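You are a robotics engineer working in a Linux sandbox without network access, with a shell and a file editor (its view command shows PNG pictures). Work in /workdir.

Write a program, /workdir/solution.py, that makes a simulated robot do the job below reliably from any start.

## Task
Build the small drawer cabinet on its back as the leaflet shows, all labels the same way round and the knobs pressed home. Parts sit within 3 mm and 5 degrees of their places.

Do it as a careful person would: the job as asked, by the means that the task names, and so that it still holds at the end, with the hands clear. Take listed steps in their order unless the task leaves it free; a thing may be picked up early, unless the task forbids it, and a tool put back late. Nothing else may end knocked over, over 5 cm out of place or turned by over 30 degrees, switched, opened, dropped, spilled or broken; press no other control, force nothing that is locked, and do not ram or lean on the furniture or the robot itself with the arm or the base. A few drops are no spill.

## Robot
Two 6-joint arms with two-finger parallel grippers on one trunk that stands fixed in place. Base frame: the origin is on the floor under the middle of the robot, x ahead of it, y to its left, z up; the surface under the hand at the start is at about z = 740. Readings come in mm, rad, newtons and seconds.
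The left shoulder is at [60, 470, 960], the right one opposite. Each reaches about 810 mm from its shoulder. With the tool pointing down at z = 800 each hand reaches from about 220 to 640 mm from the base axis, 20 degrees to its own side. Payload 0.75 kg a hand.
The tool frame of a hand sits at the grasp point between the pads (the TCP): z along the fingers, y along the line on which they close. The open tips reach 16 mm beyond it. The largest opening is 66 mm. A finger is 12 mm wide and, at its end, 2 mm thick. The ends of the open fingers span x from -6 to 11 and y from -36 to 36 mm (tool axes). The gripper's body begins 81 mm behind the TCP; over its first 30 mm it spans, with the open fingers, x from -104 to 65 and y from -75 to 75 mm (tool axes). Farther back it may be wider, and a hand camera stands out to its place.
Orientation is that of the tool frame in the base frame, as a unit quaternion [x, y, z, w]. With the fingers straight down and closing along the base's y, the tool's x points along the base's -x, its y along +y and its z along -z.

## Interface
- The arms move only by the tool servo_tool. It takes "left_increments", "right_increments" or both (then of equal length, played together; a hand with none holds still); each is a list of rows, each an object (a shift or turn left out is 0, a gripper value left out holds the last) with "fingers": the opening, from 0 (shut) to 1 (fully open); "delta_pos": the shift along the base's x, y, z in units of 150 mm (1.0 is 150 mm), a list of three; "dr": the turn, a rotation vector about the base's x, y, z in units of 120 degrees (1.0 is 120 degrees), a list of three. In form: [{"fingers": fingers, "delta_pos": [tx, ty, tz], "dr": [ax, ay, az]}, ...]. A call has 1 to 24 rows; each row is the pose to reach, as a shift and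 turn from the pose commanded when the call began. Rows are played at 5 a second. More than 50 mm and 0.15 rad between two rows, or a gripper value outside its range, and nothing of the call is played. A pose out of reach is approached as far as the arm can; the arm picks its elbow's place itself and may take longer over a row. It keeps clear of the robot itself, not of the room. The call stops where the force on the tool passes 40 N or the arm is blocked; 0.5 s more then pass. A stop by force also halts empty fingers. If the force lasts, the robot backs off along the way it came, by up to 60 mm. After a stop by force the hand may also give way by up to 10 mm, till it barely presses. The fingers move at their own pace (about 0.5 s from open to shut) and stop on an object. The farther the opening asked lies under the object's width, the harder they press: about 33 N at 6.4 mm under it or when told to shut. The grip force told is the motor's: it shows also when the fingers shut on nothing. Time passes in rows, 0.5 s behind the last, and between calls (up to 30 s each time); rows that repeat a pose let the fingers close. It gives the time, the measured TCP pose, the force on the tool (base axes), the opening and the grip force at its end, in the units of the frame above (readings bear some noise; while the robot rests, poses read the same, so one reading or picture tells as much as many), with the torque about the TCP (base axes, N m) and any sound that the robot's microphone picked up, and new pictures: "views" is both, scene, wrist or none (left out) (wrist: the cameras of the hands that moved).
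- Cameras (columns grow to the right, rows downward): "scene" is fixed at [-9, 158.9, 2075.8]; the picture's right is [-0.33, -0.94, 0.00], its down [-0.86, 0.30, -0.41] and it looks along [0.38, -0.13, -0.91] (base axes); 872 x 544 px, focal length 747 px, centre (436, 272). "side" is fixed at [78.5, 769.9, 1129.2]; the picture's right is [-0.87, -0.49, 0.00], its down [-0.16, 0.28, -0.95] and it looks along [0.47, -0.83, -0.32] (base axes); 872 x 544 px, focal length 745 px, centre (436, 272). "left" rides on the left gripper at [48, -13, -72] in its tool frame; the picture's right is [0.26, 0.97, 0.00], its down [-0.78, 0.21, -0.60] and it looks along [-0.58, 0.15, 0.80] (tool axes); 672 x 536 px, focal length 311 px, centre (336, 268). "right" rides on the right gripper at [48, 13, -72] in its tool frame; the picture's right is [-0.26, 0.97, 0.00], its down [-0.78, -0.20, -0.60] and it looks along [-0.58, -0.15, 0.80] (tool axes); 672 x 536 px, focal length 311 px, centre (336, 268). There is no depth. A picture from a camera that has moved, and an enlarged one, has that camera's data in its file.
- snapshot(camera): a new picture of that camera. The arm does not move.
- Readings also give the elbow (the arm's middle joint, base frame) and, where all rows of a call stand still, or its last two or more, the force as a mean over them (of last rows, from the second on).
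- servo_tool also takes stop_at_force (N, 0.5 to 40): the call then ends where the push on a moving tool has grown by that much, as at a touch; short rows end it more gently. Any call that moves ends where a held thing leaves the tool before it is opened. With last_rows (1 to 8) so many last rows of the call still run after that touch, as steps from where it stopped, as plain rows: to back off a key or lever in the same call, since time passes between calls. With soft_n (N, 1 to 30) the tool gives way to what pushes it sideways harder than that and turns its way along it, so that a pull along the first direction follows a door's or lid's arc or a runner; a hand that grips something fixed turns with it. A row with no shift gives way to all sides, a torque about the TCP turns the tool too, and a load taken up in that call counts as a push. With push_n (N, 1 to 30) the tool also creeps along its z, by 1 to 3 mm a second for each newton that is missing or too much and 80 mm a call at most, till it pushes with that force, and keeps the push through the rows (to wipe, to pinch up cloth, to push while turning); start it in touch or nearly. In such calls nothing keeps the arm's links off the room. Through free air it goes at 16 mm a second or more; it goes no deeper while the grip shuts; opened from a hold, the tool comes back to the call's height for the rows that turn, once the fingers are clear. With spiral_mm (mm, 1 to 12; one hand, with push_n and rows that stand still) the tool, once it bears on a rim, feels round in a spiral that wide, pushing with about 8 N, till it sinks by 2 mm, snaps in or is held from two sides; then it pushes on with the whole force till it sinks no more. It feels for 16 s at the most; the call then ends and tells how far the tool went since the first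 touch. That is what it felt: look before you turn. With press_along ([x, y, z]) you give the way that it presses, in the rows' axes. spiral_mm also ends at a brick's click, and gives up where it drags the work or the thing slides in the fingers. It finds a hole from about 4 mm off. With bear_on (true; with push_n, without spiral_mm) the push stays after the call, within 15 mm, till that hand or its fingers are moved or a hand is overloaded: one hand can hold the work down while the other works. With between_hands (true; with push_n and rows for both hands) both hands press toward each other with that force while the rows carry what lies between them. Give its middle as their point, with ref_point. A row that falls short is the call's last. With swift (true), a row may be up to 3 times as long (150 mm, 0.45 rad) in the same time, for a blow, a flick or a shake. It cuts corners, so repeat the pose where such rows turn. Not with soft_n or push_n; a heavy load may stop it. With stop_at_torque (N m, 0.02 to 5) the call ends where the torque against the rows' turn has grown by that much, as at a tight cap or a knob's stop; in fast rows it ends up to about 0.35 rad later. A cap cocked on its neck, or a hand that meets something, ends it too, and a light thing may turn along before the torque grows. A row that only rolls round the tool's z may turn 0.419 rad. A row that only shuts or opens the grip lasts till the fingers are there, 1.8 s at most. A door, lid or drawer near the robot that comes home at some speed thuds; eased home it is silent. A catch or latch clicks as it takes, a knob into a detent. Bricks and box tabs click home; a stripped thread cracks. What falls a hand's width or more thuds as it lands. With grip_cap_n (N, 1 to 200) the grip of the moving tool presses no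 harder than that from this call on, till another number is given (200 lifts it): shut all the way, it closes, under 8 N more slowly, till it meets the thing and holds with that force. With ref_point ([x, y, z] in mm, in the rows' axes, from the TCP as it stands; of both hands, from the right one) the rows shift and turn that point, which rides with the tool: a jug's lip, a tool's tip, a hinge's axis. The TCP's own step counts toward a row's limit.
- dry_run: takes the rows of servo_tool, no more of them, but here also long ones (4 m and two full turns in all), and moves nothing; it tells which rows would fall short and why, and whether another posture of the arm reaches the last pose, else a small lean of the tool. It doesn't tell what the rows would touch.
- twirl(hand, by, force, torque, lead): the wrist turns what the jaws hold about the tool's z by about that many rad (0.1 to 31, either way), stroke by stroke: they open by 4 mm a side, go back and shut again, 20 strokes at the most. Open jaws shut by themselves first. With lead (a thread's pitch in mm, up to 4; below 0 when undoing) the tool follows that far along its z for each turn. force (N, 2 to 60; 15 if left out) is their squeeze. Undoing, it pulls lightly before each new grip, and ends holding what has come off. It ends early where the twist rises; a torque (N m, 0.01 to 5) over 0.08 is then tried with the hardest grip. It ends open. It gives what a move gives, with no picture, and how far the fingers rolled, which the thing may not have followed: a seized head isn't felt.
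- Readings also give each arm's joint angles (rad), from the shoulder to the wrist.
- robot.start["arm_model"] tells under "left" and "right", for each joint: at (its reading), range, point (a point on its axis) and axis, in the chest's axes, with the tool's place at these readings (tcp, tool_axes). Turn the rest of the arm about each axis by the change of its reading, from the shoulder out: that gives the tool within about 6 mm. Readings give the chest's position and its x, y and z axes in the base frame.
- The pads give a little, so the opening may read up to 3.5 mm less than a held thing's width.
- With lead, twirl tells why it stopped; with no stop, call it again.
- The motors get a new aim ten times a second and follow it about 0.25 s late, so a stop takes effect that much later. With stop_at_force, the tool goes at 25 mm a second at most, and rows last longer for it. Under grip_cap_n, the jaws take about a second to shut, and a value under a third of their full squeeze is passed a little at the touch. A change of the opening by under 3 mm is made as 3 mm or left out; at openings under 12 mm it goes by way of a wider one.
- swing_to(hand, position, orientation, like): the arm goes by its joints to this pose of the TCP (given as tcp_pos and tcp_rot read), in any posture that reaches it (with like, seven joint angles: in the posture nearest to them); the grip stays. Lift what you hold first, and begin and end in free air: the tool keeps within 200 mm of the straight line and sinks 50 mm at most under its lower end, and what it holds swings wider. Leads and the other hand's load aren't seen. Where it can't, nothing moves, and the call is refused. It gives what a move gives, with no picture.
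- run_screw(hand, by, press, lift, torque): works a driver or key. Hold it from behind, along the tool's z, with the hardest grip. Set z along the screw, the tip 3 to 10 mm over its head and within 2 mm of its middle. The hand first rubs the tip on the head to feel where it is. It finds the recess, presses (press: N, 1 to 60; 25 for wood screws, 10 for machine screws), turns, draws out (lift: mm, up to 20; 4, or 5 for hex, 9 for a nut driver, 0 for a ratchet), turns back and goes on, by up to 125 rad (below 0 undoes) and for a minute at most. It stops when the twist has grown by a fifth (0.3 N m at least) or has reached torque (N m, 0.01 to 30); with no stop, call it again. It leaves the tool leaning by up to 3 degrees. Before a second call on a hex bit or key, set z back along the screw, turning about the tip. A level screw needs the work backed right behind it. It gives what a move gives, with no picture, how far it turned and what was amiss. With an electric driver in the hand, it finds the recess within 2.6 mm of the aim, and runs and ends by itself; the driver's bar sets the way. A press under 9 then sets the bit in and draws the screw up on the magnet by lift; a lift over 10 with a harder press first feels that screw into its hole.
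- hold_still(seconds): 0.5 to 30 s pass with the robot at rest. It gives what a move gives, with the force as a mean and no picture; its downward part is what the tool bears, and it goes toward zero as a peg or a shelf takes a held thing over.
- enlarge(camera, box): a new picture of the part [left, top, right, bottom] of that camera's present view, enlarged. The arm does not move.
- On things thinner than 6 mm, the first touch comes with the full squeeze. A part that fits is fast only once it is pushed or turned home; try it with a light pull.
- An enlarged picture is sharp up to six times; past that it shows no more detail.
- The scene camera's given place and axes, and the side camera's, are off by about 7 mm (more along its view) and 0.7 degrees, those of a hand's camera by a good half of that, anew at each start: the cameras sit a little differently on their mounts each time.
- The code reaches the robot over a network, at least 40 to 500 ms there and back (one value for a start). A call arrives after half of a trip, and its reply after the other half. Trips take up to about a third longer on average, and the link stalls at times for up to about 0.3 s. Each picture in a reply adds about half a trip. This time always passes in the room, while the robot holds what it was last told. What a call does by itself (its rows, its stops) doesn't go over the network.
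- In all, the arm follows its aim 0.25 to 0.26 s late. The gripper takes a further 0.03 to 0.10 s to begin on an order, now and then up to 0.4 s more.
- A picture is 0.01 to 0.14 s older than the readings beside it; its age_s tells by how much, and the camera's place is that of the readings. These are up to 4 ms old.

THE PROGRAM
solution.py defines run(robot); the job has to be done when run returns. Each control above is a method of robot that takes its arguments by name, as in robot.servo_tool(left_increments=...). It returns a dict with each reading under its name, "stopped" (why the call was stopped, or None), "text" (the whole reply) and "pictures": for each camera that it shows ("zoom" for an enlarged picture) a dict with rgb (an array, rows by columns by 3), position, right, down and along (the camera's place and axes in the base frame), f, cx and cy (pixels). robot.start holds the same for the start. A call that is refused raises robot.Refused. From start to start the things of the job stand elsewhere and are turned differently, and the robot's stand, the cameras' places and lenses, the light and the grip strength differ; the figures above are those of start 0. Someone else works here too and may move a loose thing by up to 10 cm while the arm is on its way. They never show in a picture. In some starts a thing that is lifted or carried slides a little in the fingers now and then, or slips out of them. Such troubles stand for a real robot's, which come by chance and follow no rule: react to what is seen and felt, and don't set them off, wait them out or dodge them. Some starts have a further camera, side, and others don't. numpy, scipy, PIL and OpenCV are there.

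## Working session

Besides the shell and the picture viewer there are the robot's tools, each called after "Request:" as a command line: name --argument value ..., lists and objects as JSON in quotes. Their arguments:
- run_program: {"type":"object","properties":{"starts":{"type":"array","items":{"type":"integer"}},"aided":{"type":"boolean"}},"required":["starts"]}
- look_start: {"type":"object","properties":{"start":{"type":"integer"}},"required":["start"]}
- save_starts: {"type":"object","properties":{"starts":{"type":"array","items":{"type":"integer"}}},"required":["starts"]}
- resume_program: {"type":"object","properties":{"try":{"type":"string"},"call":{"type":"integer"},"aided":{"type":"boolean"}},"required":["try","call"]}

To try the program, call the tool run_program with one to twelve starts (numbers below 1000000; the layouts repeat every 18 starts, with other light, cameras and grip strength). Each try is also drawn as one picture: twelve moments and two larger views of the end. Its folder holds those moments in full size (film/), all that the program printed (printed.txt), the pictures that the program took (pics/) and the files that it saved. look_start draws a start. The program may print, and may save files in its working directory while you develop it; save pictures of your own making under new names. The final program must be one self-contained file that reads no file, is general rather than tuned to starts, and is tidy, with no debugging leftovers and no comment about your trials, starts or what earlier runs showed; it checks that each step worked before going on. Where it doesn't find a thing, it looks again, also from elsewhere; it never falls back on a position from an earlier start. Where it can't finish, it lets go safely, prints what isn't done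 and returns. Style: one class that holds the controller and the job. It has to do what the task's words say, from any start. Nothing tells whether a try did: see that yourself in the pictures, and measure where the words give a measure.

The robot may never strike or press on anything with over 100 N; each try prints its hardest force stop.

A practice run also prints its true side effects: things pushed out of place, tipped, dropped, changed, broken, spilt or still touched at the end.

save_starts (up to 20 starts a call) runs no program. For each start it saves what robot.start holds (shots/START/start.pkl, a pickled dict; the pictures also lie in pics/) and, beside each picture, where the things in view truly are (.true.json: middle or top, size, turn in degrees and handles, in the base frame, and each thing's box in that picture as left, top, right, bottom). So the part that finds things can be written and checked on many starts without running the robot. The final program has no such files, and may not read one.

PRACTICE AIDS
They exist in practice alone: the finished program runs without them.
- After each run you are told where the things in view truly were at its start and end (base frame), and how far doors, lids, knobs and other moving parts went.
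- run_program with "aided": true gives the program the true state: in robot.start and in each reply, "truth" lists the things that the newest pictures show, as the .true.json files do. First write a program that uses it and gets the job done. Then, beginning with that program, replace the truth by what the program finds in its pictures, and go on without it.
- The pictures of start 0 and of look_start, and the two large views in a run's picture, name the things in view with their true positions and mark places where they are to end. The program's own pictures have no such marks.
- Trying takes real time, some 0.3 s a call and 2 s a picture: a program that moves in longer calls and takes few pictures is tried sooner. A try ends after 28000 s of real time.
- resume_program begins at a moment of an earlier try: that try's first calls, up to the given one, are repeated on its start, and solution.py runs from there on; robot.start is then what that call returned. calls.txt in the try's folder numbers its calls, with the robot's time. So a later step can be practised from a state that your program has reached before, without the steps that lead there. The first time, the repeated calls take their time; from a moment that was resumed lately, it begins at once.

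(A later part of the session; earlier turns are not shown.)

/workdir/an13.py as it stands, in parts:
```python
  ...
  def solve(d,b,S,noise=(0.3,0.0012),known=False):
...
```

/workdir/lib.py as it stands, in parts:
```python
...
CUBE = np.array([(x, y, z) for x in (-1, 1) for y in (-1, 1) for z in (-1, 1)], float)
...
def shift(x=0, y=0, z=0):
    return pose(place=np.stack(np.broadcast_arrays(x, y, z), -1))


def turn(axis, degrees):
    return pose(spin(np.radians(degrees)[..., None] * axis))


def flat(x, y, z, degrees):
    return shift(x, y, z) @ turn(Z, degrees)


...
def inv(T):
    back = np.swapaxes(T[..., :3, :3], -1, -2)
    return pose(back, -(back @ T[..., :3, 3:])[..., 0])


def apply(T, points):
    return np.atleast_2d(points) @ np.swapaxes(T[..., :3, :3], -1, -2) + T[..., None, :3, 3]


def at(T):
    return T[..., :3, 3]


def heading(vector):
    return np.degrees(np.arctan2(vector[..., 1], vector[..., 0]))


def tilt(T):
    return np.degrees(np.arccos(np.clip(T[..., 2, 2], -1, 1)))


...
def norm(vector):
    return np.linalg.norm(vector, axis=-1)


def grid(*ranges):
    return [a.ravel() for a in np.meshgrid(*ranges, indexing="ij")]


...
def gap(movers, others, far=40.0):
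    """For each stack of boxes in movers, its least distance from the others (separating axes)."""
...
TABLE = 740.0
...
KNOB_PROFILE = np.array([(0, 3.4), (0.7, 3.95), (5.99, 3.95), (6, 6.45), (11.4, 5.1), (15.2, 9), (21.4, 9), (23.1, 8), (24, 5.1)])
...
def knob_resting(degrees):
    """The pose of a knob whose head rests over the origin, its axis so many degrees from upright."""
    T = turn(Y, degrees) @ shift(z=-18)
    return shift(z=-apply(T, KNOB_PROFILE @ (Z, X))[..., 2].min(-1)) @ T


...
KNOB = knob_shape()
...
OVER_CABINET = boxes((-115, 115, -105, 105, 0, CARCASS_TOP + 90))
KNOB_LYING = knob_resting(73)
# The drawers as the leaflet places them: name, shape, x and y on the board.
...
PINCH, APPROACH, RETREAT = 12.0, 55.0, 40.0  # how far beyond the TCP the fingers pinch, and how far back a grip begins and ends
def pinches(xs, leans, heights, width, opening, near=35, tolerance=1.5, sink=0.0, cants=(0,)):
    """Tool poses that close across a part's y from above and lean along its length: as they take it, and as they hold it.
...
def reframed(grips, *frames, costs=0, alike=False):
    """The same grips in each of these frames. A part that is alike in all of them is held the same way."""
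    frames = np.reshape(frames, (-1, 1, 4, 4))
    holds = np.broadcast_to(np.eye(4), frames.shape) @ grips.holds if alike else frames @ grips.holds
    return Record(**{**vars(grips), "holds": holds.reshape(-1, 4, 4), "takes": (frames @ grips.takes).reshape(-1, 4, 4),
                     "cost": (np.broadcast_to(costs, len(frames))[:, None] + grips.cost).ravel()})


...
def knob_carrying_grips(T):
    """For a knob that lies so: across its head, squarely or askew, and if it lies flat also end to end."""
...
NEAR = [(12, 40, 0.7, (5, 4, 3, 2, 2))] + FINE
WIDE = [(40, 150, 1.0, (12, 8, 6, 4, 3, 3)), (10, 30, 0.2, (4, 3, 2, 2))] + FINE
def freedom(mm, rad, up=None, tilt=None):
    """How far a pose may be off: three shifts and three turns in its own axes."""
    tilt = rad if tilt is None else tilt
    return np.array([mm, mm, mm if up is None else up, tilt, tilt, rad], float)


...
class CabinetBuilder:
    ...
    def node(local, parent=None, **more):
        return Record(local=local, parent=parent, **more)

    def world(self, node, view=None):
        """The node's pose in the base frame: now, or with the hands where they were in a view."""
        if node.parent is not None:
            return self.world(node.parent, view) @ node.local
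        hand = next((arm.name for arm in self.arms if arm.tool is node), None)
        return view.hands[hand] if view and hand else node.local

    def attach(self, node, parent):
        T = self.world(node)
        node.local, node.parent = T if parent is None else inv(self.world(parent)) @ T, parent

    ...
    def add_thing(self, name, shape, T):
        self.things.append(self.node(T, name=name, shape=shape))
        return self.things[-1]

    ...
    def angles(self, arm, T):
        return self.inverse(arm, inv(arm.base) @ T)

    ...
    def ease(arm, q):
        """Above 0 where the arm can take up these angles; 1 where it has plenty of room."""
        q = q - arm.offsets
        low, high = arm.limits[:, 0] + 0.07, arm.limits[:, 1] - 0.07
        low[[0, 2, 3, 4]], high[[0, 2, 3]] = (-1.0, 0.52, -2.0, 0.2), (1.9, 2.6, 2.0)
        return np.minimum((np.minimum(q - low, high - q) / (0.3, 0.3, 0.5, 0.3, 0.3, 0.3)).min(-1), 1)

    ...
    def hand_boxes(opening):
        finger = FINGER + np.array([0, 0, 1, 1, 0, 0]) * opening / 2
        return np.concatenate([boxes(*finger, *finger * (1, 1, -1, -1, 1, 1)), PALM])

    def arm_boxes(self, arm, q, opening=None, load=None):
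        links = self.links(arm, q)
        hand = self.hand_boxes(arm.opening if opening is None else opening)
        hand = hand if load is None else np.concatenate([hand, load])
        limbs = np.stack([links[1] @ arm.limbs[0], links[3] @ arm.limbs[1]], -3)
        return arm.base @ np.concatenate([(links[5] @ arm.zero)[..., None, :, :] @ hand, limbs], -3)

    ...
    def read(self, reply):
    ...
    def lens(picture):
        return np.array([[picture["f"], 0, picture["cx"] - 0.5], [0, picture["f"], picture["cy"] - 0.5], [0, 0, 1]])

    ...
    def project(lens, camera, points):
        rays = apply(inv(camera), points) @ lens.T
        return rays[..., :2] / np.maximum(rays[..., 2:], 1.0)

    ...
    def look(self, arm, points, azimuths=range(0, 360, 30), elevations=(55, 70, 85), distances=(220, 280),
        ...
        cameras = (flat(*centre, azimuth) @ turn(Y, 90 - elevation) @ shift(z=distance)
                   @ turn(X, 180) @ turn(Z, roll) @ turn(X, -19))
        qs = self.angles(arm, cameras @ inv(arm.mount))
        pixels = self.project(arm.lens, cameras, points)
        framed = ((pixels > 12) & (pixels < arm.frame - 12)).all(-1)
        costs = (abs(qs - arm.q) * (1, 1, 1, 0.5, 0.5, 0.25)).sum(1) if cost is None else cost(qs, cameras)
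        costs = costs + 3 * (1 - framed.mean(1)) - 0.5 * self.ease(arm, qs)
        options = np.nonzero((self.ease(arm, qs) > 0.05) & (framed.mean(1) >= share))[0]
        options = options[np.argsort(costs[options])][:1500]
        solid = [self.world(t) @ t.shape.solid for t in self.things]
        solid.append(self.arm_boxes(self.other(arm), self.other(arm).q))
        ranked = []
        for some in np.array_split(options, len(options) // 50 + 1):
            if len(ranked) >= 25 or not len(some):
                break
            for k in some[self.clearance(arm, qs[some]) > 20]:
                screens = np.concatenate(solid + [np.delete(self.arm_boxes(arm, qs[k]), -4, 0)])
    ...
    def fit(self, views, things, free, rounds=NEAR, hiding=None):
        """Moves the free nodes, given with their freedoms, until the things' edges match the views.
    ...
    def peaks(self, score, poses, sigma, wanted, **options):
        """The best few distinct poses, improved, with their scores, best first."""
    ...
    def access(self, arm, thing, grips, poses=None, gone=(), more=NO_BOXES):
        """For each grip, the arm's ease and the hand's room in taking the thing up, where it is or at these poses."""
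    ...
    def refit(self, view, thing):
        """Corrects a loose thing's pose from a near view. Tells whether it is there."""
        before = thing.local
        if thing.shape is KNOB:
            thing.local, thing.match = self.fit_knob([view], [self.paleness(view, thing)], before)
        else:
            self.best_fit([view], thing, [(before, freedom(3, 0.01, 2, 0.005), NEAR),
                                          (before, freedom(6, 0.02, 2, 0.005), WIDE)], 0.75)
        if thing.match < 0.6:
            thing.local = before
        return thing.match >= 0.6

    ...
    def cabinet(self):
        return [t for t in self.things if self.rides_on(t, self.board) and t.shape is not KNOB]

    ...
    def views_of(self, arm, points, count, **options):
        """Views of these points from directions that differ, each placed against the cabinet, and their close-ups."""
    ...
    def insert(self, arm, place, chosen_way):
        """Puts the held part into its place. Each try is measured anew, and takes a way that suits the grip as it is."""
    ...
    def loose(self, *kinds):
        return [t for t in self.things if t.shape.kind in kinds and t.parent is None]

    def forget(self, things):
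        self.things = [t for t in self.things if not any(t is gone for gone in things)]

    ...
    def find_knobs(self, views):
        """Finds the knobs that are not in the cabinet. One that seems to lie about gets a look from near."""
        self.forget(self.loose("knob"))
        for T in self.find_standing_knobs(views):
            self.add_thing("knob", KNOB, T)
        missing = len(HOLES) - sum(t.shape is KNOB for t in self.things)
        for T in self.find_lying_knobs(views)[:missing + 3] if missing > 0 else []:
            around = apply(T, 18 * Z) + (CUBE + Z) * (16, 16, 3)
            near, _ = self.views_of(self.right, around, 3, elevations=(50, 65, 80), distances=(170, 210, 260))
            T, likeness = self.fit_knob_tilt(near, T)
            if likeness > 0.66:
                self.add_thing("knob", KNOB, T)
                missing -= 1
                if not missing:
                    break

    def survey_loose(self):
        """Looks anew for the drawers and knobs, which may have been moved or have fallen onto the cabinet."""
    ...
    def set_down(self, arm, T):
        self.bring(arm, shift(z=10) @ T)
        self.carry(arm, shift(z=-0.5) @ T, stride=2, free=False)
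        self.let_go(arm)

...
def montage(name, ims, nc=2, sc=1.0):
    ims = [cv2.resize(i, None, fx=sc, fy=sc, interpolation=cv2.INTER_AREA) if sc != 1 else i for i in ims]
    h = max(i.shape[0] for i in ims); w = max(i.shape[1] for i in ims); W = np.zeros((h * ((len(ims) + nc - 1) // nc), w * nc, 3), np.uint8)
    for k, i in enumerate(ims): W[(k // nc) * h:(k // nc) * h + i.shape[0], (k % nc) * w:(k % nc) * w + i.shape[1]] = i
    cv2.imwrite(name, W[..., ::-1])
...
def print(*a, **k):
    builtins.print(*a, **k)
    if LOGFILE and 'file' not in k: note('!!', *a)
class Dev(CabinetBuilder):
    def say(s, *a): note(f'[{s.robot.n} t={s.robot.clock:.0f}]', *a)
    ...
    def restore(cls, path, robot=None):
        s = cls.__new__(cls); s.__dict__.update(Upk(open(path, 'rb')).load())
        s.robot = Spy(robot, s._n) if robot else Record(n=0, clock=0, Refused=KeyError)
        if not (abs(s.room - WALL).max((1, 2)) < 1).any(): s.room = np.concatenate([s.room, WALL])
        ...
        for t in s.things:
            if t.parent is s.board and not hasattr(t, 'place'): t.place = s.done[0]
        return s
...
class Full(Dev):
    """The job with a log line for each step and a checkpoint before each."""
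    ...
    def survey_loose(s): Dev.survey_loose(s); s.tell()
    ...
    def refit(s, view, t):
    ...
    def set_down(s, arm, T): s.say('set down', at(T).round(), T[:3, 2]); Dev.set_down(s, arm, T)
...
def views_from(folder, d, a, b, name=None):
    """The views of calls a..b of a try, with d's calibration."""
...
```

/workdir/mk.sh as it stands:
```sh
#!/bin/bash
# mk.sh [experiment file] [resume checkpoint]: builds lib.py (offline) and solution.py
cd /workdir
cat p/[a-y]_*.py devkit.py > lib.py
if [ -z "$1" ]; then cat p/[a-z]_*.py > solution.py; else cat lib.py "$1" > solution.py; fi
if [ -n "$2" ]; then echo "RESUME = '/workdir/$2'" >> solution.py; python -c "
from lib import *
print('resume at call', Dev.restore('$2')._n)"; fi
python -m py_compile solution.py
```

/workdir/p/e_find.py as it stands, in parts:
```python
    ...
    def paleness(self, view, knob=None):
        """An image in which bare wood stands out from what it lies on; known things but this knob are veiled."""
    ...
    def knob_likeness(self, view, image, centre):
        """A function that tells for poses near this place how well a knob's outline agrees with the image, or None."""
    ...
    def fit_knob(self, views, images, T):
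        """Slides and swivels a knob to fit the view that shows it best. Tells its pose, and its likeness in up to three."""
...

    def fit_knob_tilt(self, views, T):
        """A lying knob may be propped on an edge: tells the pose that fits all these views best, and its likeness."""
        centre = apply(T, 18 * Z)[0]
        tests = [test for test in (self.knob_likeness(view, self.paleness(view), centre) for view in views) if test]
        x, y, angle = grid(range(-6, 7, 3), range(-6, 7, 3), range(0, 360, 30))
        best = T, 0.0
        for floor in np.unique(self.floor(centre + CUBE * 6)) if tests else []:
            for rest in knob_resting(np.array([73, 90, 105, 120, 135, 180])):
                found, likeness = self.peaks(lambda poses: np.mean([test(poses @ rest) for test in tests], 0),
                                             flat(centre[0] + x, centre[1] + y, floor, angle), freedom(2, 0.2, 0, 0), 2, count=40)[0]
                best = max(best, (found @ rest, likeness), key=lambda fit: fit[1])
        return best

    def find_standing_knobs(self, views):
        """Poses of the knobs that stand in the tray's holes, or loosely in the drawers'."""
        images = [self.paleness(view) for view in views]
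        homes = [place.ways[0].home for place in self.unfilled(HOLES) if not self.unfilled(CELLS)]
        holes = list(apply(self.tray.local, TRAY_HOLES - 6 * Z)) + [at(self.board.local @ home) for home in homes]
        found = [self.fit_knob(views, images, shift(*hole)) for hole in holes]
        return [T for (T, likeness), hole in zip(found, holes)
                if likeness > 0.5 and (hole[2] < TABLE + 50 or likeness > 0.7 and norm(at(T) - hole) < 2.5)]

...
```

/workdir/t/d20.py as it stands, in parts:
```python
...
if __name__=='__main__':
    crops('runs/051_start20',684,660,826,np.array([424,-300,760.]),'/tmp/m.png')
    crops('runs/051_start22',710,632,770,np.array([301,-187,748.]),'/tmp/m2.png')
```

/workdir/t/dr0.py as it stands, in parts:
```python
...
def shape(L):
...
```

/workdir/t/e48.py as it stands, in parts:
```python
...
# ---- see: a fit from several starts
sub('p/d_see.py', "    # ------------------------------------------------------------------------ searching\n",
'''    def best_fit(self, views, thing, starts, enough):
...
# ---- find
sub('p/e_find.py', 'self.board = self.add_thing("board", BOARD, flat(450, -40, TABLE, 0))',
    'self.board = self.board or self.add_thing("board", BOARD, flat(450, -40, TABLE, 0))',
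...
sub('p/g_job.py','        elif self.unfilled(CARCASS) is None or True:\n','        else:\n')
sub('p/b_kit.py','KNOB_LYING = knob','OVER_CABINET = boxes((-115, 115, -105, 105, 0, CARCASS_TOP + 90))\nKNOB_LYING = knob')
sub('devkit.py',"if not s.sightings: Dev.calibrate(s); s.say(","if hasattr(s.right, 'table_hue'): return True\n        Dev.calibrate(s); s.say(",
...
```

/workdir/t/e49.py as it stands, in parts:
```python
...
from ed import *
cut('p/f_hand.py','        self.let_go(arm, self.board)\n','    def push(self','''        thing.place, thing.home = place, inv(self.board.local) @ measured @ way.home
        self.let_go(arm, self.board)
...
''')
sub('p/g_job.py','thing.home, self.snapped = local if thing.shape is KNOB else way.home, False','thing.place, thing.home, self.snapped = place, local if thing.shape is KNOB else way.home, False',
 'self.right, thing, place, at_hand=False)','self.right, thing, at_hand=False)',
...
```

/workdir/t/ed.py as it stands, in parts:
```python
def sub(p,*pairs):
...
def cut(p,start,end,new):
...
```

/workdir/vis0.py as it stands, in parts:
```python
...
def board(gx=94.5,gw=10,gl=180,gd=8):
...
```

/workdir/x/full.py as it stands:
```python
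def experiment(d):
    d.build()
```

```bash
cd /workdir && cat t/sim.py; cat t/simall.sh
```

```text
import sys; sys.path.insert(0,'/workdir')
from tr import *
def tb(d):
    d.persist(d.place_board)
    for places in CARCASS[:2], CARCASS[2:4], CARCASS[4:5], CARCASS[5:6], CARCASS[6:], CELLS, HOLES:
        try:
            while not d.mount_one(places): pass
        except Setback: traceback.print_exc(limit=-4); d.checkpoint('simfail'); return
class Sim(Dev):
    def play(s,arm,path,fingers=None,**k):
        arm.q=arm.aim=path[-1]; arm.sent=s.order(arm,arm.q); arm.tool.local=s.tool_at(arm,arm.q); arm.in_step=True
        if fingers is not None: arm.fingers=fingers
        arm.opening=arm.fingers if arm.fingers>0 else arm.grip.width
    def resync(s,arm): arm.in_step=True
    def shoot(s,*a): return Record(local=np.eye(4),parent=None)
    def refit(s,*a): return True
    def fit(s,*a,**k): pass
    def find_cabinet(s,*a): pass
    def fit_held(s,v,t): t.match=1
    def misplacement(s,v,t): t.local=t.home; return 0
    def locate_board(s): s.board.local=flat(*at(s.board.local)[:2],TABLE,heading(s.board.local[:3,0]))
    def survey_loose(s): pass
    def press(s,spot,f,k,*a):
        arm,T=s.poise(spot,k); s.glide(arm,T); s.snapped=True; s.lift(arm,42); print(f'P{arm.name[0]}{180-tilt(T):.0f}',end=' '); return arm
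    def watch_knob(s,arm,view,drawer): arm.held.match=1; return s.board.local
    def loaded(s,arm,poses,*a): return poses
    def views_of(s,arm,points,count,**o):
        v,c=Dev.views_of(s,arm,points,count,**o)
        if len(v)<2: print(f'<{len(v)} views>',end=' ')
        return v,c
    def take(s,g):
        lean=np.degrees(np.arccos(np.clip(-(s.world(g.thing)@g.take)[2,2],-1,1)))
        print(f"{g.thing.name[:6].strip()}{'' if hasattr(g,'place') else '*'}:{g.arm.name[0]}{g.merit:.1f}/{lean:.0f}",end=' '); Dev.take(s,g)
    def set_down(s,arm,T): print(f'->({T[0,3]:.0f},{T[1,3]:.0f})',end=' '); Dev.set_down(s,arm,T)
for n in (map(int,sys.argv[1:]) if len(sys.argv)>1 else STARTS):
    d=Sim.__new__(Sim); d.__dict__.update(Upk(open(f'/workdir/t/site{n}.pkl','rb')).load()); d.robot=Record(n=0,clock=0,truth=None,Refused=KeyError); d.botched=d.last_grip=None; t0=time.time()
    d.room=np.concatenate([d.room,WALL]); d.moves=Counter(); d.site=d.choose_site()
    for a in d.arms: a.grip=None
    for k in d.loose('knob'):
        for c,az in ((374.3,-160.6),119),((299.4,-237),-172),((298.6,-303.6),-178):
            if tilt(k.local)>8 and norm(at(k.local)[:2]-c)<16 and n in (2,5,15): T=flat(0,0,TABLE,az)@knob_resting(120); k.local=shift(*(c-apply(T,12*Z)[0,:2]))@T
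    print(n,at(d.site)[:2].round(),round(heading(d.site[:3,0])),f'{time.time()-t0:.0f}s',end=' ')
    Sim.calibrate=Sim.survey=lambda s:True
    d.build() if not os.environ.get("TB") else tb(d); print(f'{time.time()-t0:.0f}s',flush=True)
import resource; print('MB',resource.getrusage(resource.RUSAGE_SELF).ru_maxrss//1024)
cd /workdir; ./mk.sh x/full.py
timeout 1500 python t/sim.py 0 1 2 4 5 6 7 8 > t/simA.txt 2>&1 & timeout 1500 python t/sim.py 9 10 11 12 13 14 15 16 17 > t/simB.txt 2>&1; wait; cat t/simA.txt t/simB.txt | uniq | cut -c1-700
```

```bash
cd /workdir && grep -H "knob?" runs/048*/log.txt; cat > t/kset.py <<'E'
import sys,re; sys.path.insert(0,'/workdir')
from lib import *
def cases():
    for F in sorted(glob.glob('runs/0[45]*_start*')):
        if not os.path.exists(F+'/log.txt'): continue
        lines=open(F+'/log.txt').read().split('\n')
        for i,l in enumerate(lines):
            m=re.match(r'\[(\d+) t=\d+\]\s+knob\? \[(.*?)\] 3 views \[(.*?)\] tilt (\S+) (\S+)',l)
            if not m: continue
            n=int(m[1]); ck=next((int(re.match(r'\[(\d+)',x)[1]) for x in lines[i:] if '] CK' in x),None)
            if ck is None: ck=int(sorted(glob.glob(F+'/ck_*.pkl'))[-1][-8:-4])
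            d=Full.restore(f'{F}/ck_{ck:04d}.pkl'); d.forget([t for t in d.loose('knob') if tilt(t.local)>8])
            vs=views_from(F,d,n-12,n,'right')[-6:]
            near,close=vs[::2],vs[1::2]
            for a,b in zip(near,close):
                d.attach(b,a); d.fit([a],d.cabinet(),[(a,freedom(3,0.008))])
            yield F[5:],n,d,near,close,np.array(m[2].split(),float),np.array(m[3].split(),float),float(m[4]),float(m[5])
E
cat > t/k20.py <<'E'
import sys; sys.path.insert(0,'/workdir'); sys.path.insert(0,'/workdir/t')
from kset import *
ims=[]
for F,n,d,near,close,p0,p1,tl,lk in cases():
    row=[]
    for v in close:
        p=d.project(v.lens,d.world(v),p1[None])[0]; h=int(30*v.lens[0,0]/norm(at(d.world(v))-p1))
        im=cv2.resize(cv2.getRectSubPix(v.rgb,(2*h,2*h),tuple(map(float,p))),(130,130),interpolation=cv2.INTER_AREA); row.append(im)
    im=np.hstack(row); cv2.putText(im,f'{F[:3]}_{F[9:]} {n} t{tl:.0f} {lk}',(2,12),0,.45,(255,255,0)); ims.append(im); print(F,n,p0,p1,tl,lk,[round(v.zoom,1) for v in close])
montage('/tmp/m.png',ims,4)
E
python t/k20.py
```

```text
runs/048_start18/log.txt:[81 t=231]   knob? [340. -62. 744.] 3 views [340. -64. 744.] tilt 73.0 0.87
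runs/048_start23/log.txt:[73 t=192]   knob? [ 376. -173.  744.] 0 views [ 376. -173.  744.] tilt 73.0 0.0
runs/048_start23/log.txt:[83 t=237]   knob? [ 299. -112.  744.] 3 views [ 299. -112.  744.] tilt 73.0 0.87
runs/048_start23/log.txt:[92 t=250]   knob? [ 560. -371.  756.] 3 views [ 540. -356.  756.] tilt 73.0 0.63
runs/048_start23/log.txt:[687 t=1650]   knob? [ 381. -167.  744.] 3 views [ 381. -167.  758.] tilt 120.0 0.78
runs/048_start23/log.txt:[732 t=1743]   knob? [ 424. -315.  756.] 3 views [ 423. -316.  756.] tilt 73.0 0.69
runs/048_start25/log.txt:[102 t=299]   knob? [325. -85. 744.] 3 views [325. -86. 744.] tilt 73.0 0.82
048_start18 81 [340. -62. 744.] [340. -64. 744.] 73.0 0.87 [np.float64(4.0), np.float64(4.0), np.float64(4.0)]
048_start23 83 [ 299. -112.  744.] [ 299. -112.  744.] 73.0 0.87 [np.float64(4.0), np.float64(4.0), np.float64(4.0)]
048_start23 92 [ 560. -371.  756.] [ 540. -356.  756.] 73.0 0.63 [np.float64(4.0), np.float64(4.0), np.float64(4.0)]
048_start23 687 [ 381. -167.  744.] [ 381. -167.  758.] 120.0 0.78 [np.float64(4.0), np.float64(4.0), np.float64(4.0)]
048_start23 732 [ 424. -315.  756.] [ 423. -316.  756.] 73.0 0.69 [np.float64(4.0), np.float64(4.0), np.float64(4.0)]
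048_start25 102 [325. -85. 744.] [325. -86. 744.] 73.0 0.82 [np.float64(4.0), np.float64(4.0), np.float64(4.0)]
051_start20 672 [ 305. -231.  744.] [ 309. -234.  758.] 120.0 0.79 [np.float64(4.0), np.float64(4.0), np.float64(4.0)]
051_start20 716 [ 421. -291.  756.] [ 417. -292.  766.] 105.0 0.65 [np.float64(4.0), np.float64(4.0), np.float64(4.0)]
051_start20 725 [ 292. -106.  844.] [259. -93. 844.] 73.0 0.41 [np.float64(4.0), np.float64(4.0), np.float64(4.0)]
051_start20 735 [232. -82. 844.] [253. -85. 858.] 120.0 0.67 [np.float64(4.0), np.float64(4.0), np.float64(4.0)]
051_start20 767 [ 421. -292.  756.] [ 417. -291.  766.] 105.0 0.64 [np.float64(4.0), np.float64(4.0), np.float64(4.0)]
051_start20 776 [394.  12. 844.] [393.  13. 858.] 120.0 0.55 [np.float64(4.0), np.float64(4.0), np.float64(4.0)]
051_start20 786 [294.  77. 844.] [293.  83. 844.] 73.0 0.44 [np.float64(4.0), np.float64(4.0), np.float64(4.0)]
051_start20 795 [ 356. -132.  844.] [ 355. -128.  844.] 73.0 0.42 [np.float64(4.0), np.float64(4.0), np.float64(4.0)]
051_start20 824 [ 421. -292.  756.] [ 421. -292.  756.] 73.0 0.75 [np.float64(4.0), np.float64(4.0), np.float64(4.0)]
051_start20 855 [ 421. -292.  756.] [ 421. -292.  756.] 73.0 0.75 [np.float64(4.0), np.float64(4.0), np.float64(4.0)]
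051_start22 76 [ 449. -229.  756.] [ 450. -228.  756.] 73.0 0.55 [np.float64(4.0), np.float64(4.0), np.float64(4.0)]
051_start22 661 [385. -31. 844.] [389. -29. 844.] 73.0 0.48 [np.float64(4.0), np.float64(4.0), np.float64(4.0)]
051_start22 671 [387. -17. 844.] [388. -54. 844.] 73.0 0.43 [np.float64(4.0), np.float64(4.0), np.float64(4.0)]
051_start22 681 [410. -87. 844.] [375. -83. 844.] 73.0 0.3 [np.float64(4.0), np.float64(4.0), np.float64(4.0)]
051_start22 710 [ 299. -196.  744.] [ 300. -197.  744.] 73.0 0.78 [np.float64(4.0), np.float64(4.0), np.float64(4.0)]
051_start22 739 [ 299. -196.  744.] [ 299. -198.  749.] 90.0 0.77 [np.float64(4.0), np.float64(4.0), np.float64(4.0)]
051_start22 768 [ 299. -195.  744.] [ 299. -197.  749.] 90.0 0.76 [np.float64(4.0), np.float64(4.0), np.float64(4.0)]
051_start22 797 [385. -31. 844.] [389. -30. 844.] 73.0 0.47 [np.float64(4.0), np.float64(4.0), np.float64(4.0)]
051_start22 807 [384. -14. 844.] [388. -51. 844.] 73.0 0.46 [np.float64(4.0), np.float64(4.0), np.float64(4.0)]
051_start22 816 [299. -72. 844.] [299. -73. 844.] 73.0 0.39 [np.float64(4.0), np.float64(4.0), np.float64(4.0)]
```

View /tmp/m.png

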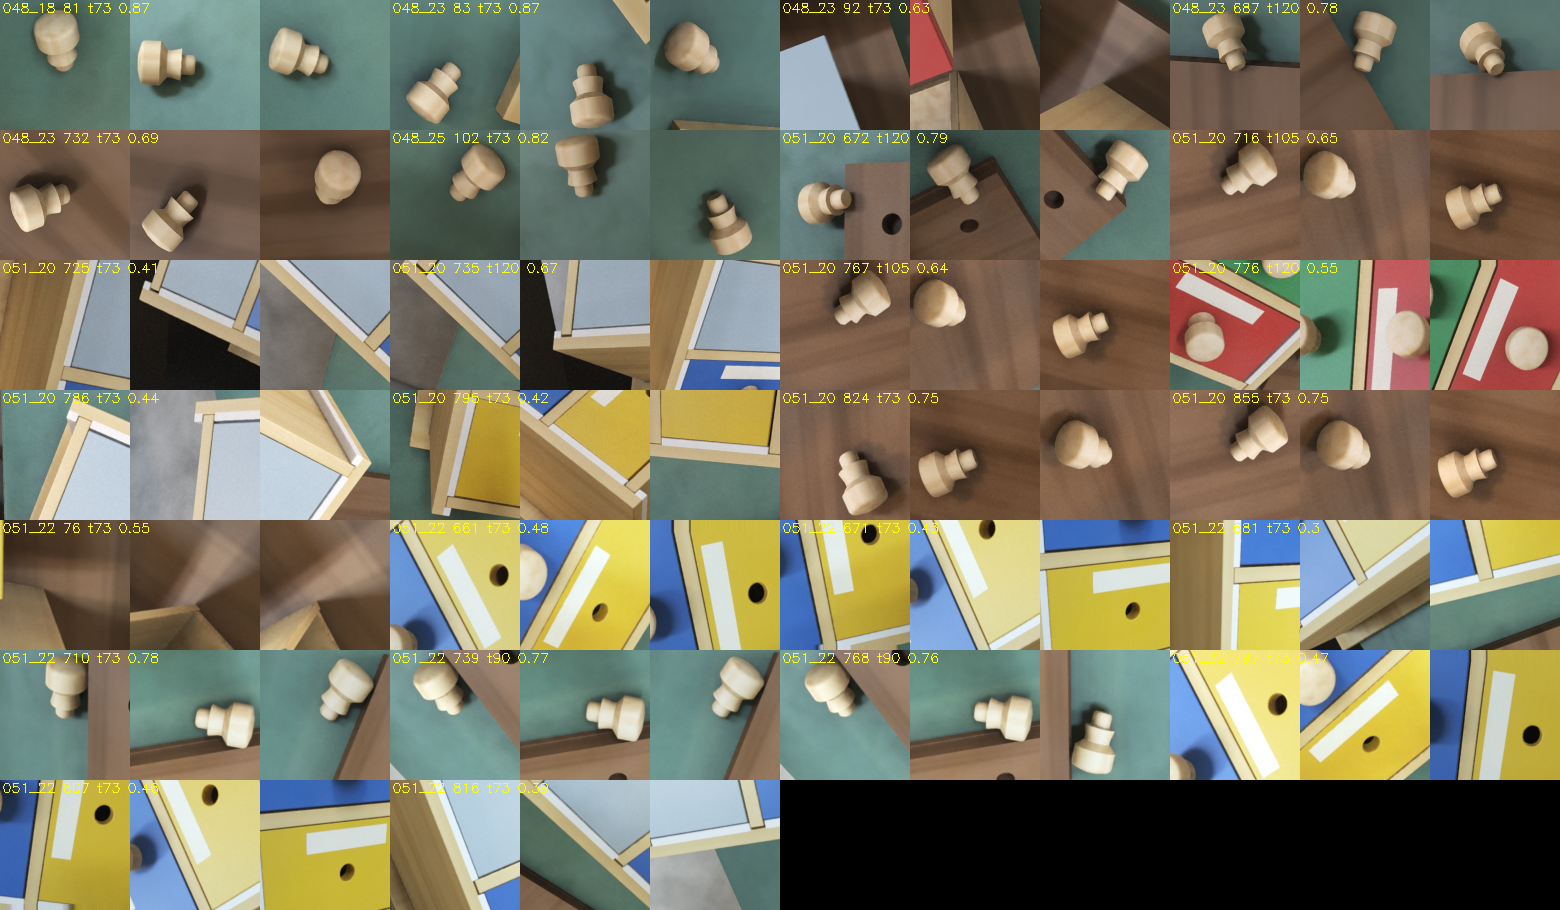

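```bash
cd /workdir && cat > t/k21.py <<'E'
import sys; sys.path.insert(0,'/workdir'); sys.path.insert(0,'/workdir/t')
from kset import *
def guesses(self, views, T):
    centre = apply(T, 18 * Z)[0]
    tests = [test for test in (self.knob_likeness(view, self.paleness(view), centre) for view in views) if test]
    x, y, angle = grid(range(-6, 7, 3), range(-6, 7, 3), range(0, 360, 30))
    found=[]
    for floor in np.unique(self.floor(centre + CUBE * 6)) if tests else []:
        for rest in knob_resting(np.array([73, 90, 105, 120, 135, 180])):
            P, likeness = self.peaks(lambda poses: np.mean([test(poses @ rest) for test in tests], 0),
                                         flat(centre[0] + x, centre[1] + y, floor, angle), freedom(2, 0.2, 0, 0), 2, count=40)[0]
            found.append((likeness,P@rest))
    return sorted(found,key=lambda f:-f[0])
ims=[]
for F,n,d,near,close,p0,p1,tl,lk in cases():
    t0=time.time()
    # head position from the log's first guess is unknown; centre on the close-ups' rays
    A=np.zeros((3,3)); b=np.zeros(3)
    for v in close:
        W=d.world(v); r=W[:3,:3]@np.linalg.inv(v.lens)@np.array([336,268,1.]); r/=norm(r); M=np.eye(3)-np.outer(r,r); A+=M; b+=M@at(W)
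    c=np.linalg.solve(A,b); c[2]=p0[2]+5
    if norm(c-p0)>25: c=p0+(0,0,5)
    G=guesses(d,near,shift(*c-18*Z)); out=[]
    for lk2,T in G[:5]:
        knob=d.node(T,shape=KNOB)
        for v in close:
            v.local=np.eye(4); d.fit([v],[knob],[(v,freedom(2.5,0.003))],WIDE)
        d.fit(close,[knob],[(knob,freedom(1,0.12))]+[(v,freedom(1.5,0.003)) for v in close],NEAR)
        d.fit(close,[knob],[(knob,freedom(1,0.12))]+[(v,freedom(1.5,0.003)) for v in close],NEAR)
        out.append(f'{lk2:.2f}/t{tilt(T):.0f}->{knob.match:.2f}({knob.shown})t{tilt(knob.local):.0f}h{heading(knob.local[:3,2]):.0f}')
    print(F[:3],F[9:],n,*out,f'{time.time()-t0:.0f}s',flush=True)
E
python t/k21.py
```

```text
048 18 81 0.87/t73->0.93(369)t71h-161 0.86/t90->0.86(356)t75h-161 0.84/t105->0.54(382)t101h-157 0.81/t120->0.51(382)t103h-156 0.80/t135->0.44(374)t139h-148 3s
048 23 83 0.87/t73->0.99(388)t72h-115 0.85/t90->0.50(356)t86h-115 0.82/t105->0.43(383)t103h-113 0.78/t120->0.32(382)t120h-102 0.76/t135->0.30(389)t133h-100 3s
048 23 92 0.63/t73->0.15(387)t75h-5 0.62/t90->0.13(360)t93h-15 0.60/t180->0.20(296)t176h112 0.59/t105->0.12(362)t95h-11 0.58/t120->0.09(374)t119h-21 2s
048 23 687 0.79/t120->0.98(377)t112h123 0.78/t105->0.99(383)t112h123 0.76/t135->0.52(362)t132h121 0.73/t90->0.57(328)t104h122 0.69/t73->0.40(314)t77h108 3s
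048 23 732 0.68/t73->0.95(352)t73h149 0.66/t90->0.65(350)t73h149 0.64/t105->0.42(378)t99h143 0.61/t120->0.29(381)t117h144 0.61/t135->0.29(366)t135h13 3s
048 25 102 0.81/t73->0.96(411)t72h73 0.81/t90->0.96(391)t73h73 0.78/t105->0.37(348)t105h70 0.74/t120->0.38(376)t119h56 0.72/t135->0.43(363)t126h45 2s
051 20 672 0.79/t120->0.95(360)t115h-173 0.78/t135->0.58(343)t135h-179 0.76/t105->0.94(364)t114h-173 0.69/t90->0.64(300)t103h-172 0.65/t73->0.48(274)t73h-169 3s
051 20 716 0.65/t105->0.33(380)t104h-51 0.63/t90->0.68(391)t75h-57 0.63/t73->0.96(369)t73h-58 0.61/t120->0.30(358)t118h-46 0.60/t135->0.30(336)t138h156 3s
051 20 725 0.40/t73->0.20(351)t76h-10 0.39/t90->0.17(372)t91h-7 0.37/t105->0.15(411)t112h-13 0.35/t120->0.19(381)t123h-7 0.34/t180->0.21(312)t179h30 3s
051 20 735 0.67/t120->0.19(370)t117h172 0.66/t105->0.16(389)t105h180 0.64/t135->0.15(358)t134h-38 0.62/t73->0.13(390)t71h-2 0.61/t90->0.14(402)t89h178 3s
051 20 767 0.64/t105->0.36(393)t106h-56 0.63/t90->0.52(384)t82h-54 0.63/t73->0.95(375)t73h-58 0.61/t120->0.26(355)t118h-50 0.61/t135->0.29(352)t135h150 3s
051 20 776 0.53/t120->0.24(378)t119h-111 0.52/t135->0.25(385)t136h-122 0.52/t105->0.23(360)t107h-119 0.51/t90->0.29(353)t87h-113 0.49/t73->0.30(391)t73h-121 3s
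051 20 786 0.45/t73->0.20(376)t69h56 0.44/t90->0.16(368)t92h169 0.44/t105->0.17(383)t102h171 0.42/t120->0.17(343)t115h168 0.41/t135->0.15(343)t139h159 3s
051 20 795 0.42/t73->0.20(352)t72h166 0.39/t90->0.18(396)t89h164 0.36/t180->0.18(333)t177h-138 0.33/t105->0.19(382)t107h165 0.33/t135->0.16(370)t132h147 3s
051 20 824 0.75/t73->0.97(404)t72h-58 0.73/t90->0.95(391)t73h-58 0.71/t105->0.32(368)t104h-47 0.68/t120->0.29(354)t122h-44 0.65/t135->0.26(361)t127h148 3s
051 20 855 0.75/t73->0.96(380)t73h-58 0.74/t90->0.89(378)t74h-57 0.71/t105->0.32(383)t102h-49 0.67/t120->0.33(351)t120h-45 0.66/t135->0.31(373)t135h81 3s
051 22 76 0.54/t73->0.13(395)t72h-12 0.53/t90->0.11(381)t89h-10 0.50/t105->0.09(354)t104h-11 0.50/t180->0.09(303)t176h-30 0.50/t120->0.07(392)t123h-175 3s
051 22 661 0.47/t73->0.23(390)t71h-102 0.45/t90->0.26(340)t86h-98 0.42/t105->0.22(372)t105h-102 0.40/t120->0.19(405)t123h-98 0.39/t180->0.14(314)t178h111 3s
051 22 671 0.44/t73->0.20(383)t75h97 0.43/t90->0.26(392)t89h94 0.41/t105->0.23(378)t107h-110 0.37/t120->0.23(388)t117h-116 0.37/t180->0.24(340)t177h20 3s
051 22 681 0.29/t73->0.13(426)t74h172 0.26/t90->0.15(363)t91h179 0.24/t180->0.13(348)t177h133 0.22/t105->0.12(411)t101h-157 0.21/t120->0.10(364)t120h-161 3s
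051 22 710 0.79/t73->0.95(388)t72h77 0.79/t90->0.57(359)t84h74 0.77/t105->0.53(360)t109h71 0.72/t120->0.43(397)t116h68 0.69/t135->0.39(375)t136h-129 3s
051 22 739 0.76/t90->0.54(356)t85h74 0.75/t105->0.50(367)t104h71 0.75/t73->0.95(391)t72h77 0.71/t120->0.42(395)t117h68 0.67/t135->0.35(356)t136h-131 3s
051 22 768 0.75/t90->0.67(362)t78h77 0.73/t73->0.88(359)t72h77 0.73/t105->0.37(368)t104h76 0.67/t120->0.35(395)t121h78 0.64/t135->0.33(341)t134h-140 3s
051 22 797 0.47/t73->0.24(383)t73h-105 0.46/t90->0.24(363)t94h-94 0.42/t105->0.21(372)t105h-88 0.40/t120->0.21(389)t122h-104 0.39/t180->0.20(317)t178h-31 3s
051 22 807 0.46/t73->0.21(385)t75h100 0.46/t90->0.20(394)t93h96 0.43/t105->0.23(378)t104h-111 0.40/t180->0.17(306)t178h96 0.39/t120->0.19(389)t110h-113 3s
051 22 816 0.39/t73->0.15(361)t72h15 0.37/t90->0.18(368)t89h7 0.35/t180->0.16(319)t177h-6 0.31/t135->0.18(371)t132h-152 0.31/t105->0.19(364)t106h-1 3s
```

```bash
cd /workdir && python - <<'E'
import sys; sys.path.insert(0,'t')
from ed import *
cut('p/e_find.py','    def fit_knob_tilt(','    def find_standing_knobs(','''    def knob_rests(self, views, centre):
        """The ways in which a knob may rest near this place, flat or propped on an edge, likeliest first."""
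        tests = [test for test in (self.knob_likeness(view, self.paleness(view), centre) for view in views) if test]
        x, y, angle = grid(range(-9, 10, 3), range(-9, 10, 3), range(0, 360, 30))
        found = []
        for floor, rest in product(np.unique(self.floor(centre + CUBE * 6)) if tests else [], KNOB_RESTS):
            T, likeness = self.peaks(lambda poses: np.mean([test(poses @ rest) for test in tests], 0),
                                     flat(centre[0] + x, centre[1] + y, floor, angle), freedom(2, 0.2, 0, 0), 2, count=40)[0]
            found.append((likeness, T @ rest, floor))
        return [(T, floor) for _, T, floor in sorted(found, key=lambda f: -f[0])]

    def examine_knob(self, T):
        """Takes close-ups of where a knob seems to lie. Adds the knob, and tells so, if its outline is there."""
        centre, best = apply(T, 18 * Z)[0], Record(match=0.6, floor=None)
        views, close_ups = self.views_of(self.right, centre + (CUBE + Z) * (22, 22, 3), 3,
                                         elevations=(50, 65, 80), distances=(170, 210, 260))
        for T, floor in self.knob_rests(views, centre)[:5]:
            knob = self.node(T, shape=KNOB, floor=floor)
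            for view in close_ups:
                view.local = np.eye(4)
                self.fit([view], [knob], [(view, freedom(2.5, 0.003))], WIDE)
            self.fit(close_ups, [knob], [(knob, freedom(1, 0.12))] + [(v, freedom(1.5, 0.003)) for v in close_ups], NEAR * 2)
            best = knob if knob.match > best.match else best
            if best.match > 0.85:
                break
        if best.floor:
            x, y, _ = apply(best.local, 18 * Z)[0]
            rest = knob_resting(tilt(best.local)) if tilt(best.local) > 80 else KNOB_LYING
            self.add_thing("knob", KNOB, flat(x, y, best.floor, heading(best.local[:3, 2])) @ rest)
        return bool(best.floor)

''')
sub('p/b_kit.py','KNOB_LYING = knob_resting(73)','KNOB_RESTS = knob_resting(np.array([73, 90, 105, 120, 135, 180]))\nKNOB_LYING = KNOB_RESTS[0]')
cut('p/g_job.py','            around = apply(T, 18 * Z)','    def survey_loose(','''            missing -= self.examine_knob(T)
            if not missing:
                break

''')
sub('p/f_hand.py','''        if thing.shape is KNOB:
            thing.local, thing.match = self.fit_knob(''','''        if thing.shape is KNOB and tilt(before) < 8:
            thing.local, thing.match = self.fit_knob(''')
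sub('p/d_see.py','options[np.argsort(costs[options])][:1500]','options[np.argsort(costs[options])]')
cut('devkit.py','    def fit_knob_tilt(','    def set_down(','''    def examine_knob(s, T):
        r = Dev.examine_knob(s, T); k = s.things[-1]; s.say('  knob?', at(T).round(), r, *([at(k.local).round(), 'tilt', tilt(k.local).round(), 'heading', heading(k.local[:3, 2]).round()] if r else [])); return r
''')
E
./mk.sh x/full.py >/dev/null; cat > t/k22.py <<'E'
import sys; sys.path.insert(0,'/workdir'); sys.path.insert(0,'/workdir/t')
from lib import *
F='runs/051_start20'; ims=[]
for ck,n in (824,687),(824,826),(735,738),(672,674):
    d=Full.restore(f'{F}/ck_{ck:04d}.pkl'); k=d.loose('knob')[0]; v=views_from(F,d,n,n)[0]; T0=k.local
    for off in (0,0,0),(2,-2,0),(-3,1,0),(30,20,0),(-20,30,0):
        k.local=shift(*off)@T0; r=Dev.refit(d,v,k); print(n,off,r,round(k.match,2),k.shown,at(k.local)-at(T0))
F='runs/051_start22'; d=Full.restore(f'{F}/ck_0710.pkl'); k=d.loose('knob')[0]
print(at(inv(d.tray.local)@k.local), apply(inv(d.tray.local)@k.local,18*Z), heading((inv(d.tray.local)@k.local)[:3,2]))
for g in knob_carrying_grips(k.local):
    for a in d.arms: e,r=d.access(a,k,g); print(a.name,e.max(),r.max())
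E
python t/k22.py
```

```text
687 (0, 0, 0) True 0.93 98 [ 1.2  -0.97  0.18]
687 (2, -2, 0) True 0.94 98 [ 1.47 -1.53  0.46]
687 (-3, 1, 0) True 0.93 97 [ 0.98 -0.5  -0.04]
687 (30, 20, 0) False 0.25 110 [30. 20.  0.]
687 (-20, 30, 0) False 0.39 94 [-20.  30.   0.]
826 (0, 0, 0) True 0.89 97 [ 1.15 -0.91  0.12]
826 (2, -2, 0) True 0.89 96 [ 1.4  -1.4   0.38]
826 (-3, 1, 0) True 0.89 97 [ 0.92 -0.49 -0.1 ]
826 (30, 20, 0) False 0.26 105 [30. 20.  0.]
826 (-20, 30, 0) False 0.32 96 [-20.  30.   0.]
738 (0, 0, 0) False 0.4 128 [0. 0. 0.]
738 (2, -2, 0) False 0.4 126 [ 2. -2.  0.]
738 (-3, 1, 0) False 0.36 118 [-3.  1.  0.]
738 (30, 20, 0) False 0.17 120 [30. 20.  0.]
738 (-20, 30, 0) False 0.4 124 [-20.  30.   0.]
674 (0, 0, 0) True 0.81 121 [ 1.26 -0.56  3.24]
674 (2, -2, 0) True 0.75 121 [ 1.05 -0.44  2.83]
674 (-3, 1, 0) True 0.71 119 [ 0.61 -0.32  1.77]
674 (30, 20, 0) False 0.16 86 [30. 20.  0.]
674 (-20, 30, 0) False 0.13 126 [-20.  30.   0.]
[-163.86   91.87    3.99] [[-160.77  108.8     9.24]] 79.66615585279868
left -1.0 0.0
right -1.0 0.0
left -1.0 0.0
right -1.0 -0.05304155939271027
```

```bash
cd /workdir && cat > t/k23.py <<'E'
import sys; sys.path.insert(0,'/workdir'); sys.path.insert(0,'/workdir/t')
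from lib import *
F='runs/051_start22'; d=Full.restore(f'{F}/ck_0710.pkl'); k=d.loose('knob')[0]; a=d.right
print(d.table_edge, at(d.board.local), at(d.tray.local), d.unexplored[:,:3,3])
g=knob_carrying_grips(k.local)[1]
for T in k.local@g.takes:
    q=d.angles(a,np.array([T,T@shift(z=-APPROACH),shift(z=40)@T]))
    B=d.arm_boxes(a,q[0],g.opening)
    per={t.name:gap(B[None],t.local@t.shape.hull)[0].round(1) for t in d.loose('tray','board')}
    per['cab']=gap(B[None],np.concatenate([d.world(t)@t.shape.hull for t in d.cabinet()]))[0].round(1)
    print(T[:3,2],T[:3,0],d.ease(a,q),per,'room',gap(B[None],d.room)[0].round(1),'own',gap((T@d.hand_boxes(g.opening))[None],k.local@KNOB.solid)[0].round(1))
E
python t/k23.py
```

```text
252.0 [359.17  16.36 741.34] [ 461.01 -293.51  740.19] [[799.62 550.   802.5 ]]
[-0.49  0.1  -0.87] [-0.85  0.18  0.5 ] [1. 1. 1.] {'board': np.float64(40.0), 'tray': np.float64(-5.5), 'cab': np.float64(34.1)} room 2.0 own 6.3
[-0.49  0.1  -0.87] [ 0.85 -0.18 -0.5 ] [1. 1. 1.] {'board': np.float64(40.0), 'tray': np.float64(-3.6), 'cab': np.float64(33.8)} room 2.5 own 6.3
[-0.33  0.07 -0.94] [-0.92  0.2   0.34] [1. 1. 1.] {'board': np.float64(40.0), 'tray': np.float64(-4.5), 'cab': np.float64(33.2)} room 2.8 own 6.3
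[-0.33  0.07 -0.94] [ 0.92 -0.2  -0.34] [1. 1. 1.] {'board': np.float64(40.0), 'tray': np.float64(-2.5), 'cab': np.float64(32.9)} room 3.2 own 6.3
[-0.17  0.04 -0.98] [-0.96  0.21  0.17] [1. 1. 1.] {'board': np.float64(40.0), 'tray': np.float64(-3.3), 'cab': np.float64(32.3)} room 3.8 own 6.3
[-0.17  0.04 -0.98] [ 0.96 -0.21 -0.17] [1. 1. 1.] {'board': np.float64(40.0), 'tray': np.float64(-1.5), 'cab': np.float64(32.0)} room 4.0 own 6.3
[ 0.  0. -1.] [-0.98  0.21  0.  ] [1. 1. 1.] {'board': np.float64(40.0), 'tray': np.float64(-1.4), 'cab': np.float64(30.6)} room 5.0 own 6.3
[ 0.  0. -1.] [ 0.98 -0.21 -0.  ] [1. 1. 1.] {'board': np.float64(40.0), 'tray': np.float64(-0.8), 'cab': np.float64(30.0)} room 5.0 own 6.3
[ 0.17 -0.04 -0.98] [-0.96  0.21 -0.17] [1. 1. 1.] {'board': np.float64(40.0), 'tray': np.float64(-0.1), 'cab': np.float64(29.5)} room 4.0 own 6.3
[ 0.17 -0.04 -0.98] [ 0.96 -0.21  0.17] [1. 1. 1.] {'board': np.float64(40.0), 'tray': np.float64(-0.1), 'cab': np.float64(28.9)} room -4.0 own 6.3
[ 0.33 -0.07 -0.94] [-0.92  0.2  -0.34] [0.94 0.91 0.94] {'board': np.float64(40.0), 'tray': np.float64(-0.1), 'cab': np.float64(28.3)} room 3.2 own 6.3
[ 0.33 -0.07 -0.94] [ 0.92 -0.2   0.34] [0.92 0.89 0.93] {'board': np.float64(40.0), 'tray': np.float64(0.9), 'cab': np.float64(28.2)} room -28.5 own 6.3
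[ 0.49 -0.1  -0.87] [-0.85  0.18 -0.5 ] [0.87 0.83 0.86] {'board': np.float64(40.0), 'tray': np.float64(-0.2), 'cab': np.float64(28.1)} room 2.5 own 6.3
[ 0.49 -0.1  -0.87] [ 0.85 -0.18  0.5 ] [0.86 0.82 0.85] {'board': np.float64(40.0), 'tray': np.float64(0.7), 'cab': np.float64(28.1)} room -54.7 own 6.3
```

```bash
cd /workdir && cat > t/k24.py <<'E'
import sys; sys.path.insert(0,'/workdir'); sys.path.insert(0,'/workdir/t')
from lib import *
F='runs/051_start22'; d=Full.restore(f'{F}/ck_0710.pkl'); k=d.loose('knob')[0]
def grips(T):
    level = inv(knob_resting(tilt(T)))
    head = pinches((0, 3, -3), range(-60, 46, 15), 9, 18, 27, 30, 0.7, sink=2.0)
    ends = pinches((0, -3, 3), range(-30, 31, 10), 9, 24, 34, 30, 0.7, sink=5.0)
    return [reframed(head, level @ turn(Z, np.array([-25, 0, 25])), costs=(1, 0, 1)),
            reframed(ends, level @ shift(-5.7) @ turn(Z, np.array([75, 90, 105])), costs=(1.2,0.5,1.2))][:1 + int(tilt(T) < 95)]
prof=np.concatenate([apply(turn(Z,np.arange(0,360,10)),(r,0,z))[:,0] for z,r in KNOB_PROFILE])
for name,E in ('front',d.tray.local@flat(-150,-20,0,180)),('far',d.tray.local@flat(150,60,0,0)),('right',d.tray.local@flat(0,-125,0,-90)),('cab',d.board.local@flat(111,0,0,0)),('cab',d.board.local@flat(0,99,0,90)),('cab',d.board.local@flat(0,-99,0,-90)):
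    E[2,3]=TABLE
    for fn in knob_carrying_grips,grips:
        out=''
        for h in range(0,360,10):
            T=turn(Z,h)@KNOB_LYING; k.local=E@shift(-apply(T,prof)[:,0].min())@T
            ok=[any(d.access(a,k,g)[0].max()>0 for a in d.arms) for g in fn(k.local)]
            out+='.hEb'[ok[0]+2*ok[1]]
        print(f'{name:6}',at(E).round(),out)
E
python t/k24.py
```

```text
front  [ 310. -309.  740.] hhhhh...........................hhhh
front  [ 310. -309.  740.] hhhhh...EEEE......h.....EEEEE...hhhh
far    [ 613. -238.  740.] hhhhh...........................hhhh
far    [ 613. -238.  740.] hhhhh....EEE.............EEE....hhhh
right  [ 457. -418.  740.] hhhhh...........................hhhh
right  [ 457. -418.  740.] hhhhh...EEEEE..hh.h.hh..EEEEE...hhhh
cab    [343. -93. 740.] hhhhh....E.................E.....hhh
cab    [343. -93. 740.] hhhhhh.EEEEEE..hh.h.hh...EEEEE...hhh
cab    [457.   2. 740.] ....................................
cab    [457.   2. 740.] ....................................
cab    [261.  31. 740.] ....................................
cab    [261.  31. 740.] ....................................
```

```bash
cd /workdir && python - <<'E'
import re
s=open('t/k24.py').read()
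a=s.index('def grips'); b=s.index('prof=')
s=s[:a]+'''def grips(T):
    level, askew = inv(knob_resting(tilt(T))), np.array([-25, 0, 25])
    head = pinches((0, 3), range(-60, 46, 15), 9, 18, 27, 30, 0.7, sink=2.0)
    ends = pinches((0, -3, 3), range(-40, 41, 10), 9, 24, 33, 30, 0.7, sink=5.0)
    neck = pinches([0], range(-60, 46, 15), 8, 12.9, 22, 30, 0.7, sink=3.0)
    return [reframed(head, level @ turn(Z, askew), costs=(1, 0, 1)),
            reframed(ends, level @ flat(-5.7, 0, 0, 90 + askew * 0.7), costs=(1.2, 0.5, 1.2)),
            reframed(neck, level @ flat(-12, 0, 0, askew), costs=(1.7, 1, 1.7))][:1 + 2 * int(tilt(T) < 95)]
'''+s[b:]
s=s.replace("for fn in knob_carrying_grips,grips:","for fn in [grips]:").replace("'.hEb'[ok[0]+2*ok[1]]","'h' if ok[0] else 'E' if ok[1] else 'n' if ok[2] else '.'")
open('t/k24.py','w').write(s)
E
python t/k24.py
```

```text
front  [ 310. -309.  740.] hhhhh..E.EEEE..nnnnnn...EEEE.E..hhhh
far    [ 613. -238.  740.] hhhhh....E.E.....nnn.....E.E....hhhh
right  [ 457. -418.  740.] hhhhh..E.EEEE.nnnnnnnnn.EEEE.E..hhhh
cab    [343. -93. 740.] hhhhhh.E.EEEE....nnnnn..EEEE.E...hhh
cab    [457.   2. 740.] ....................................
cab    [261.  31. 740.] ....................................
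```

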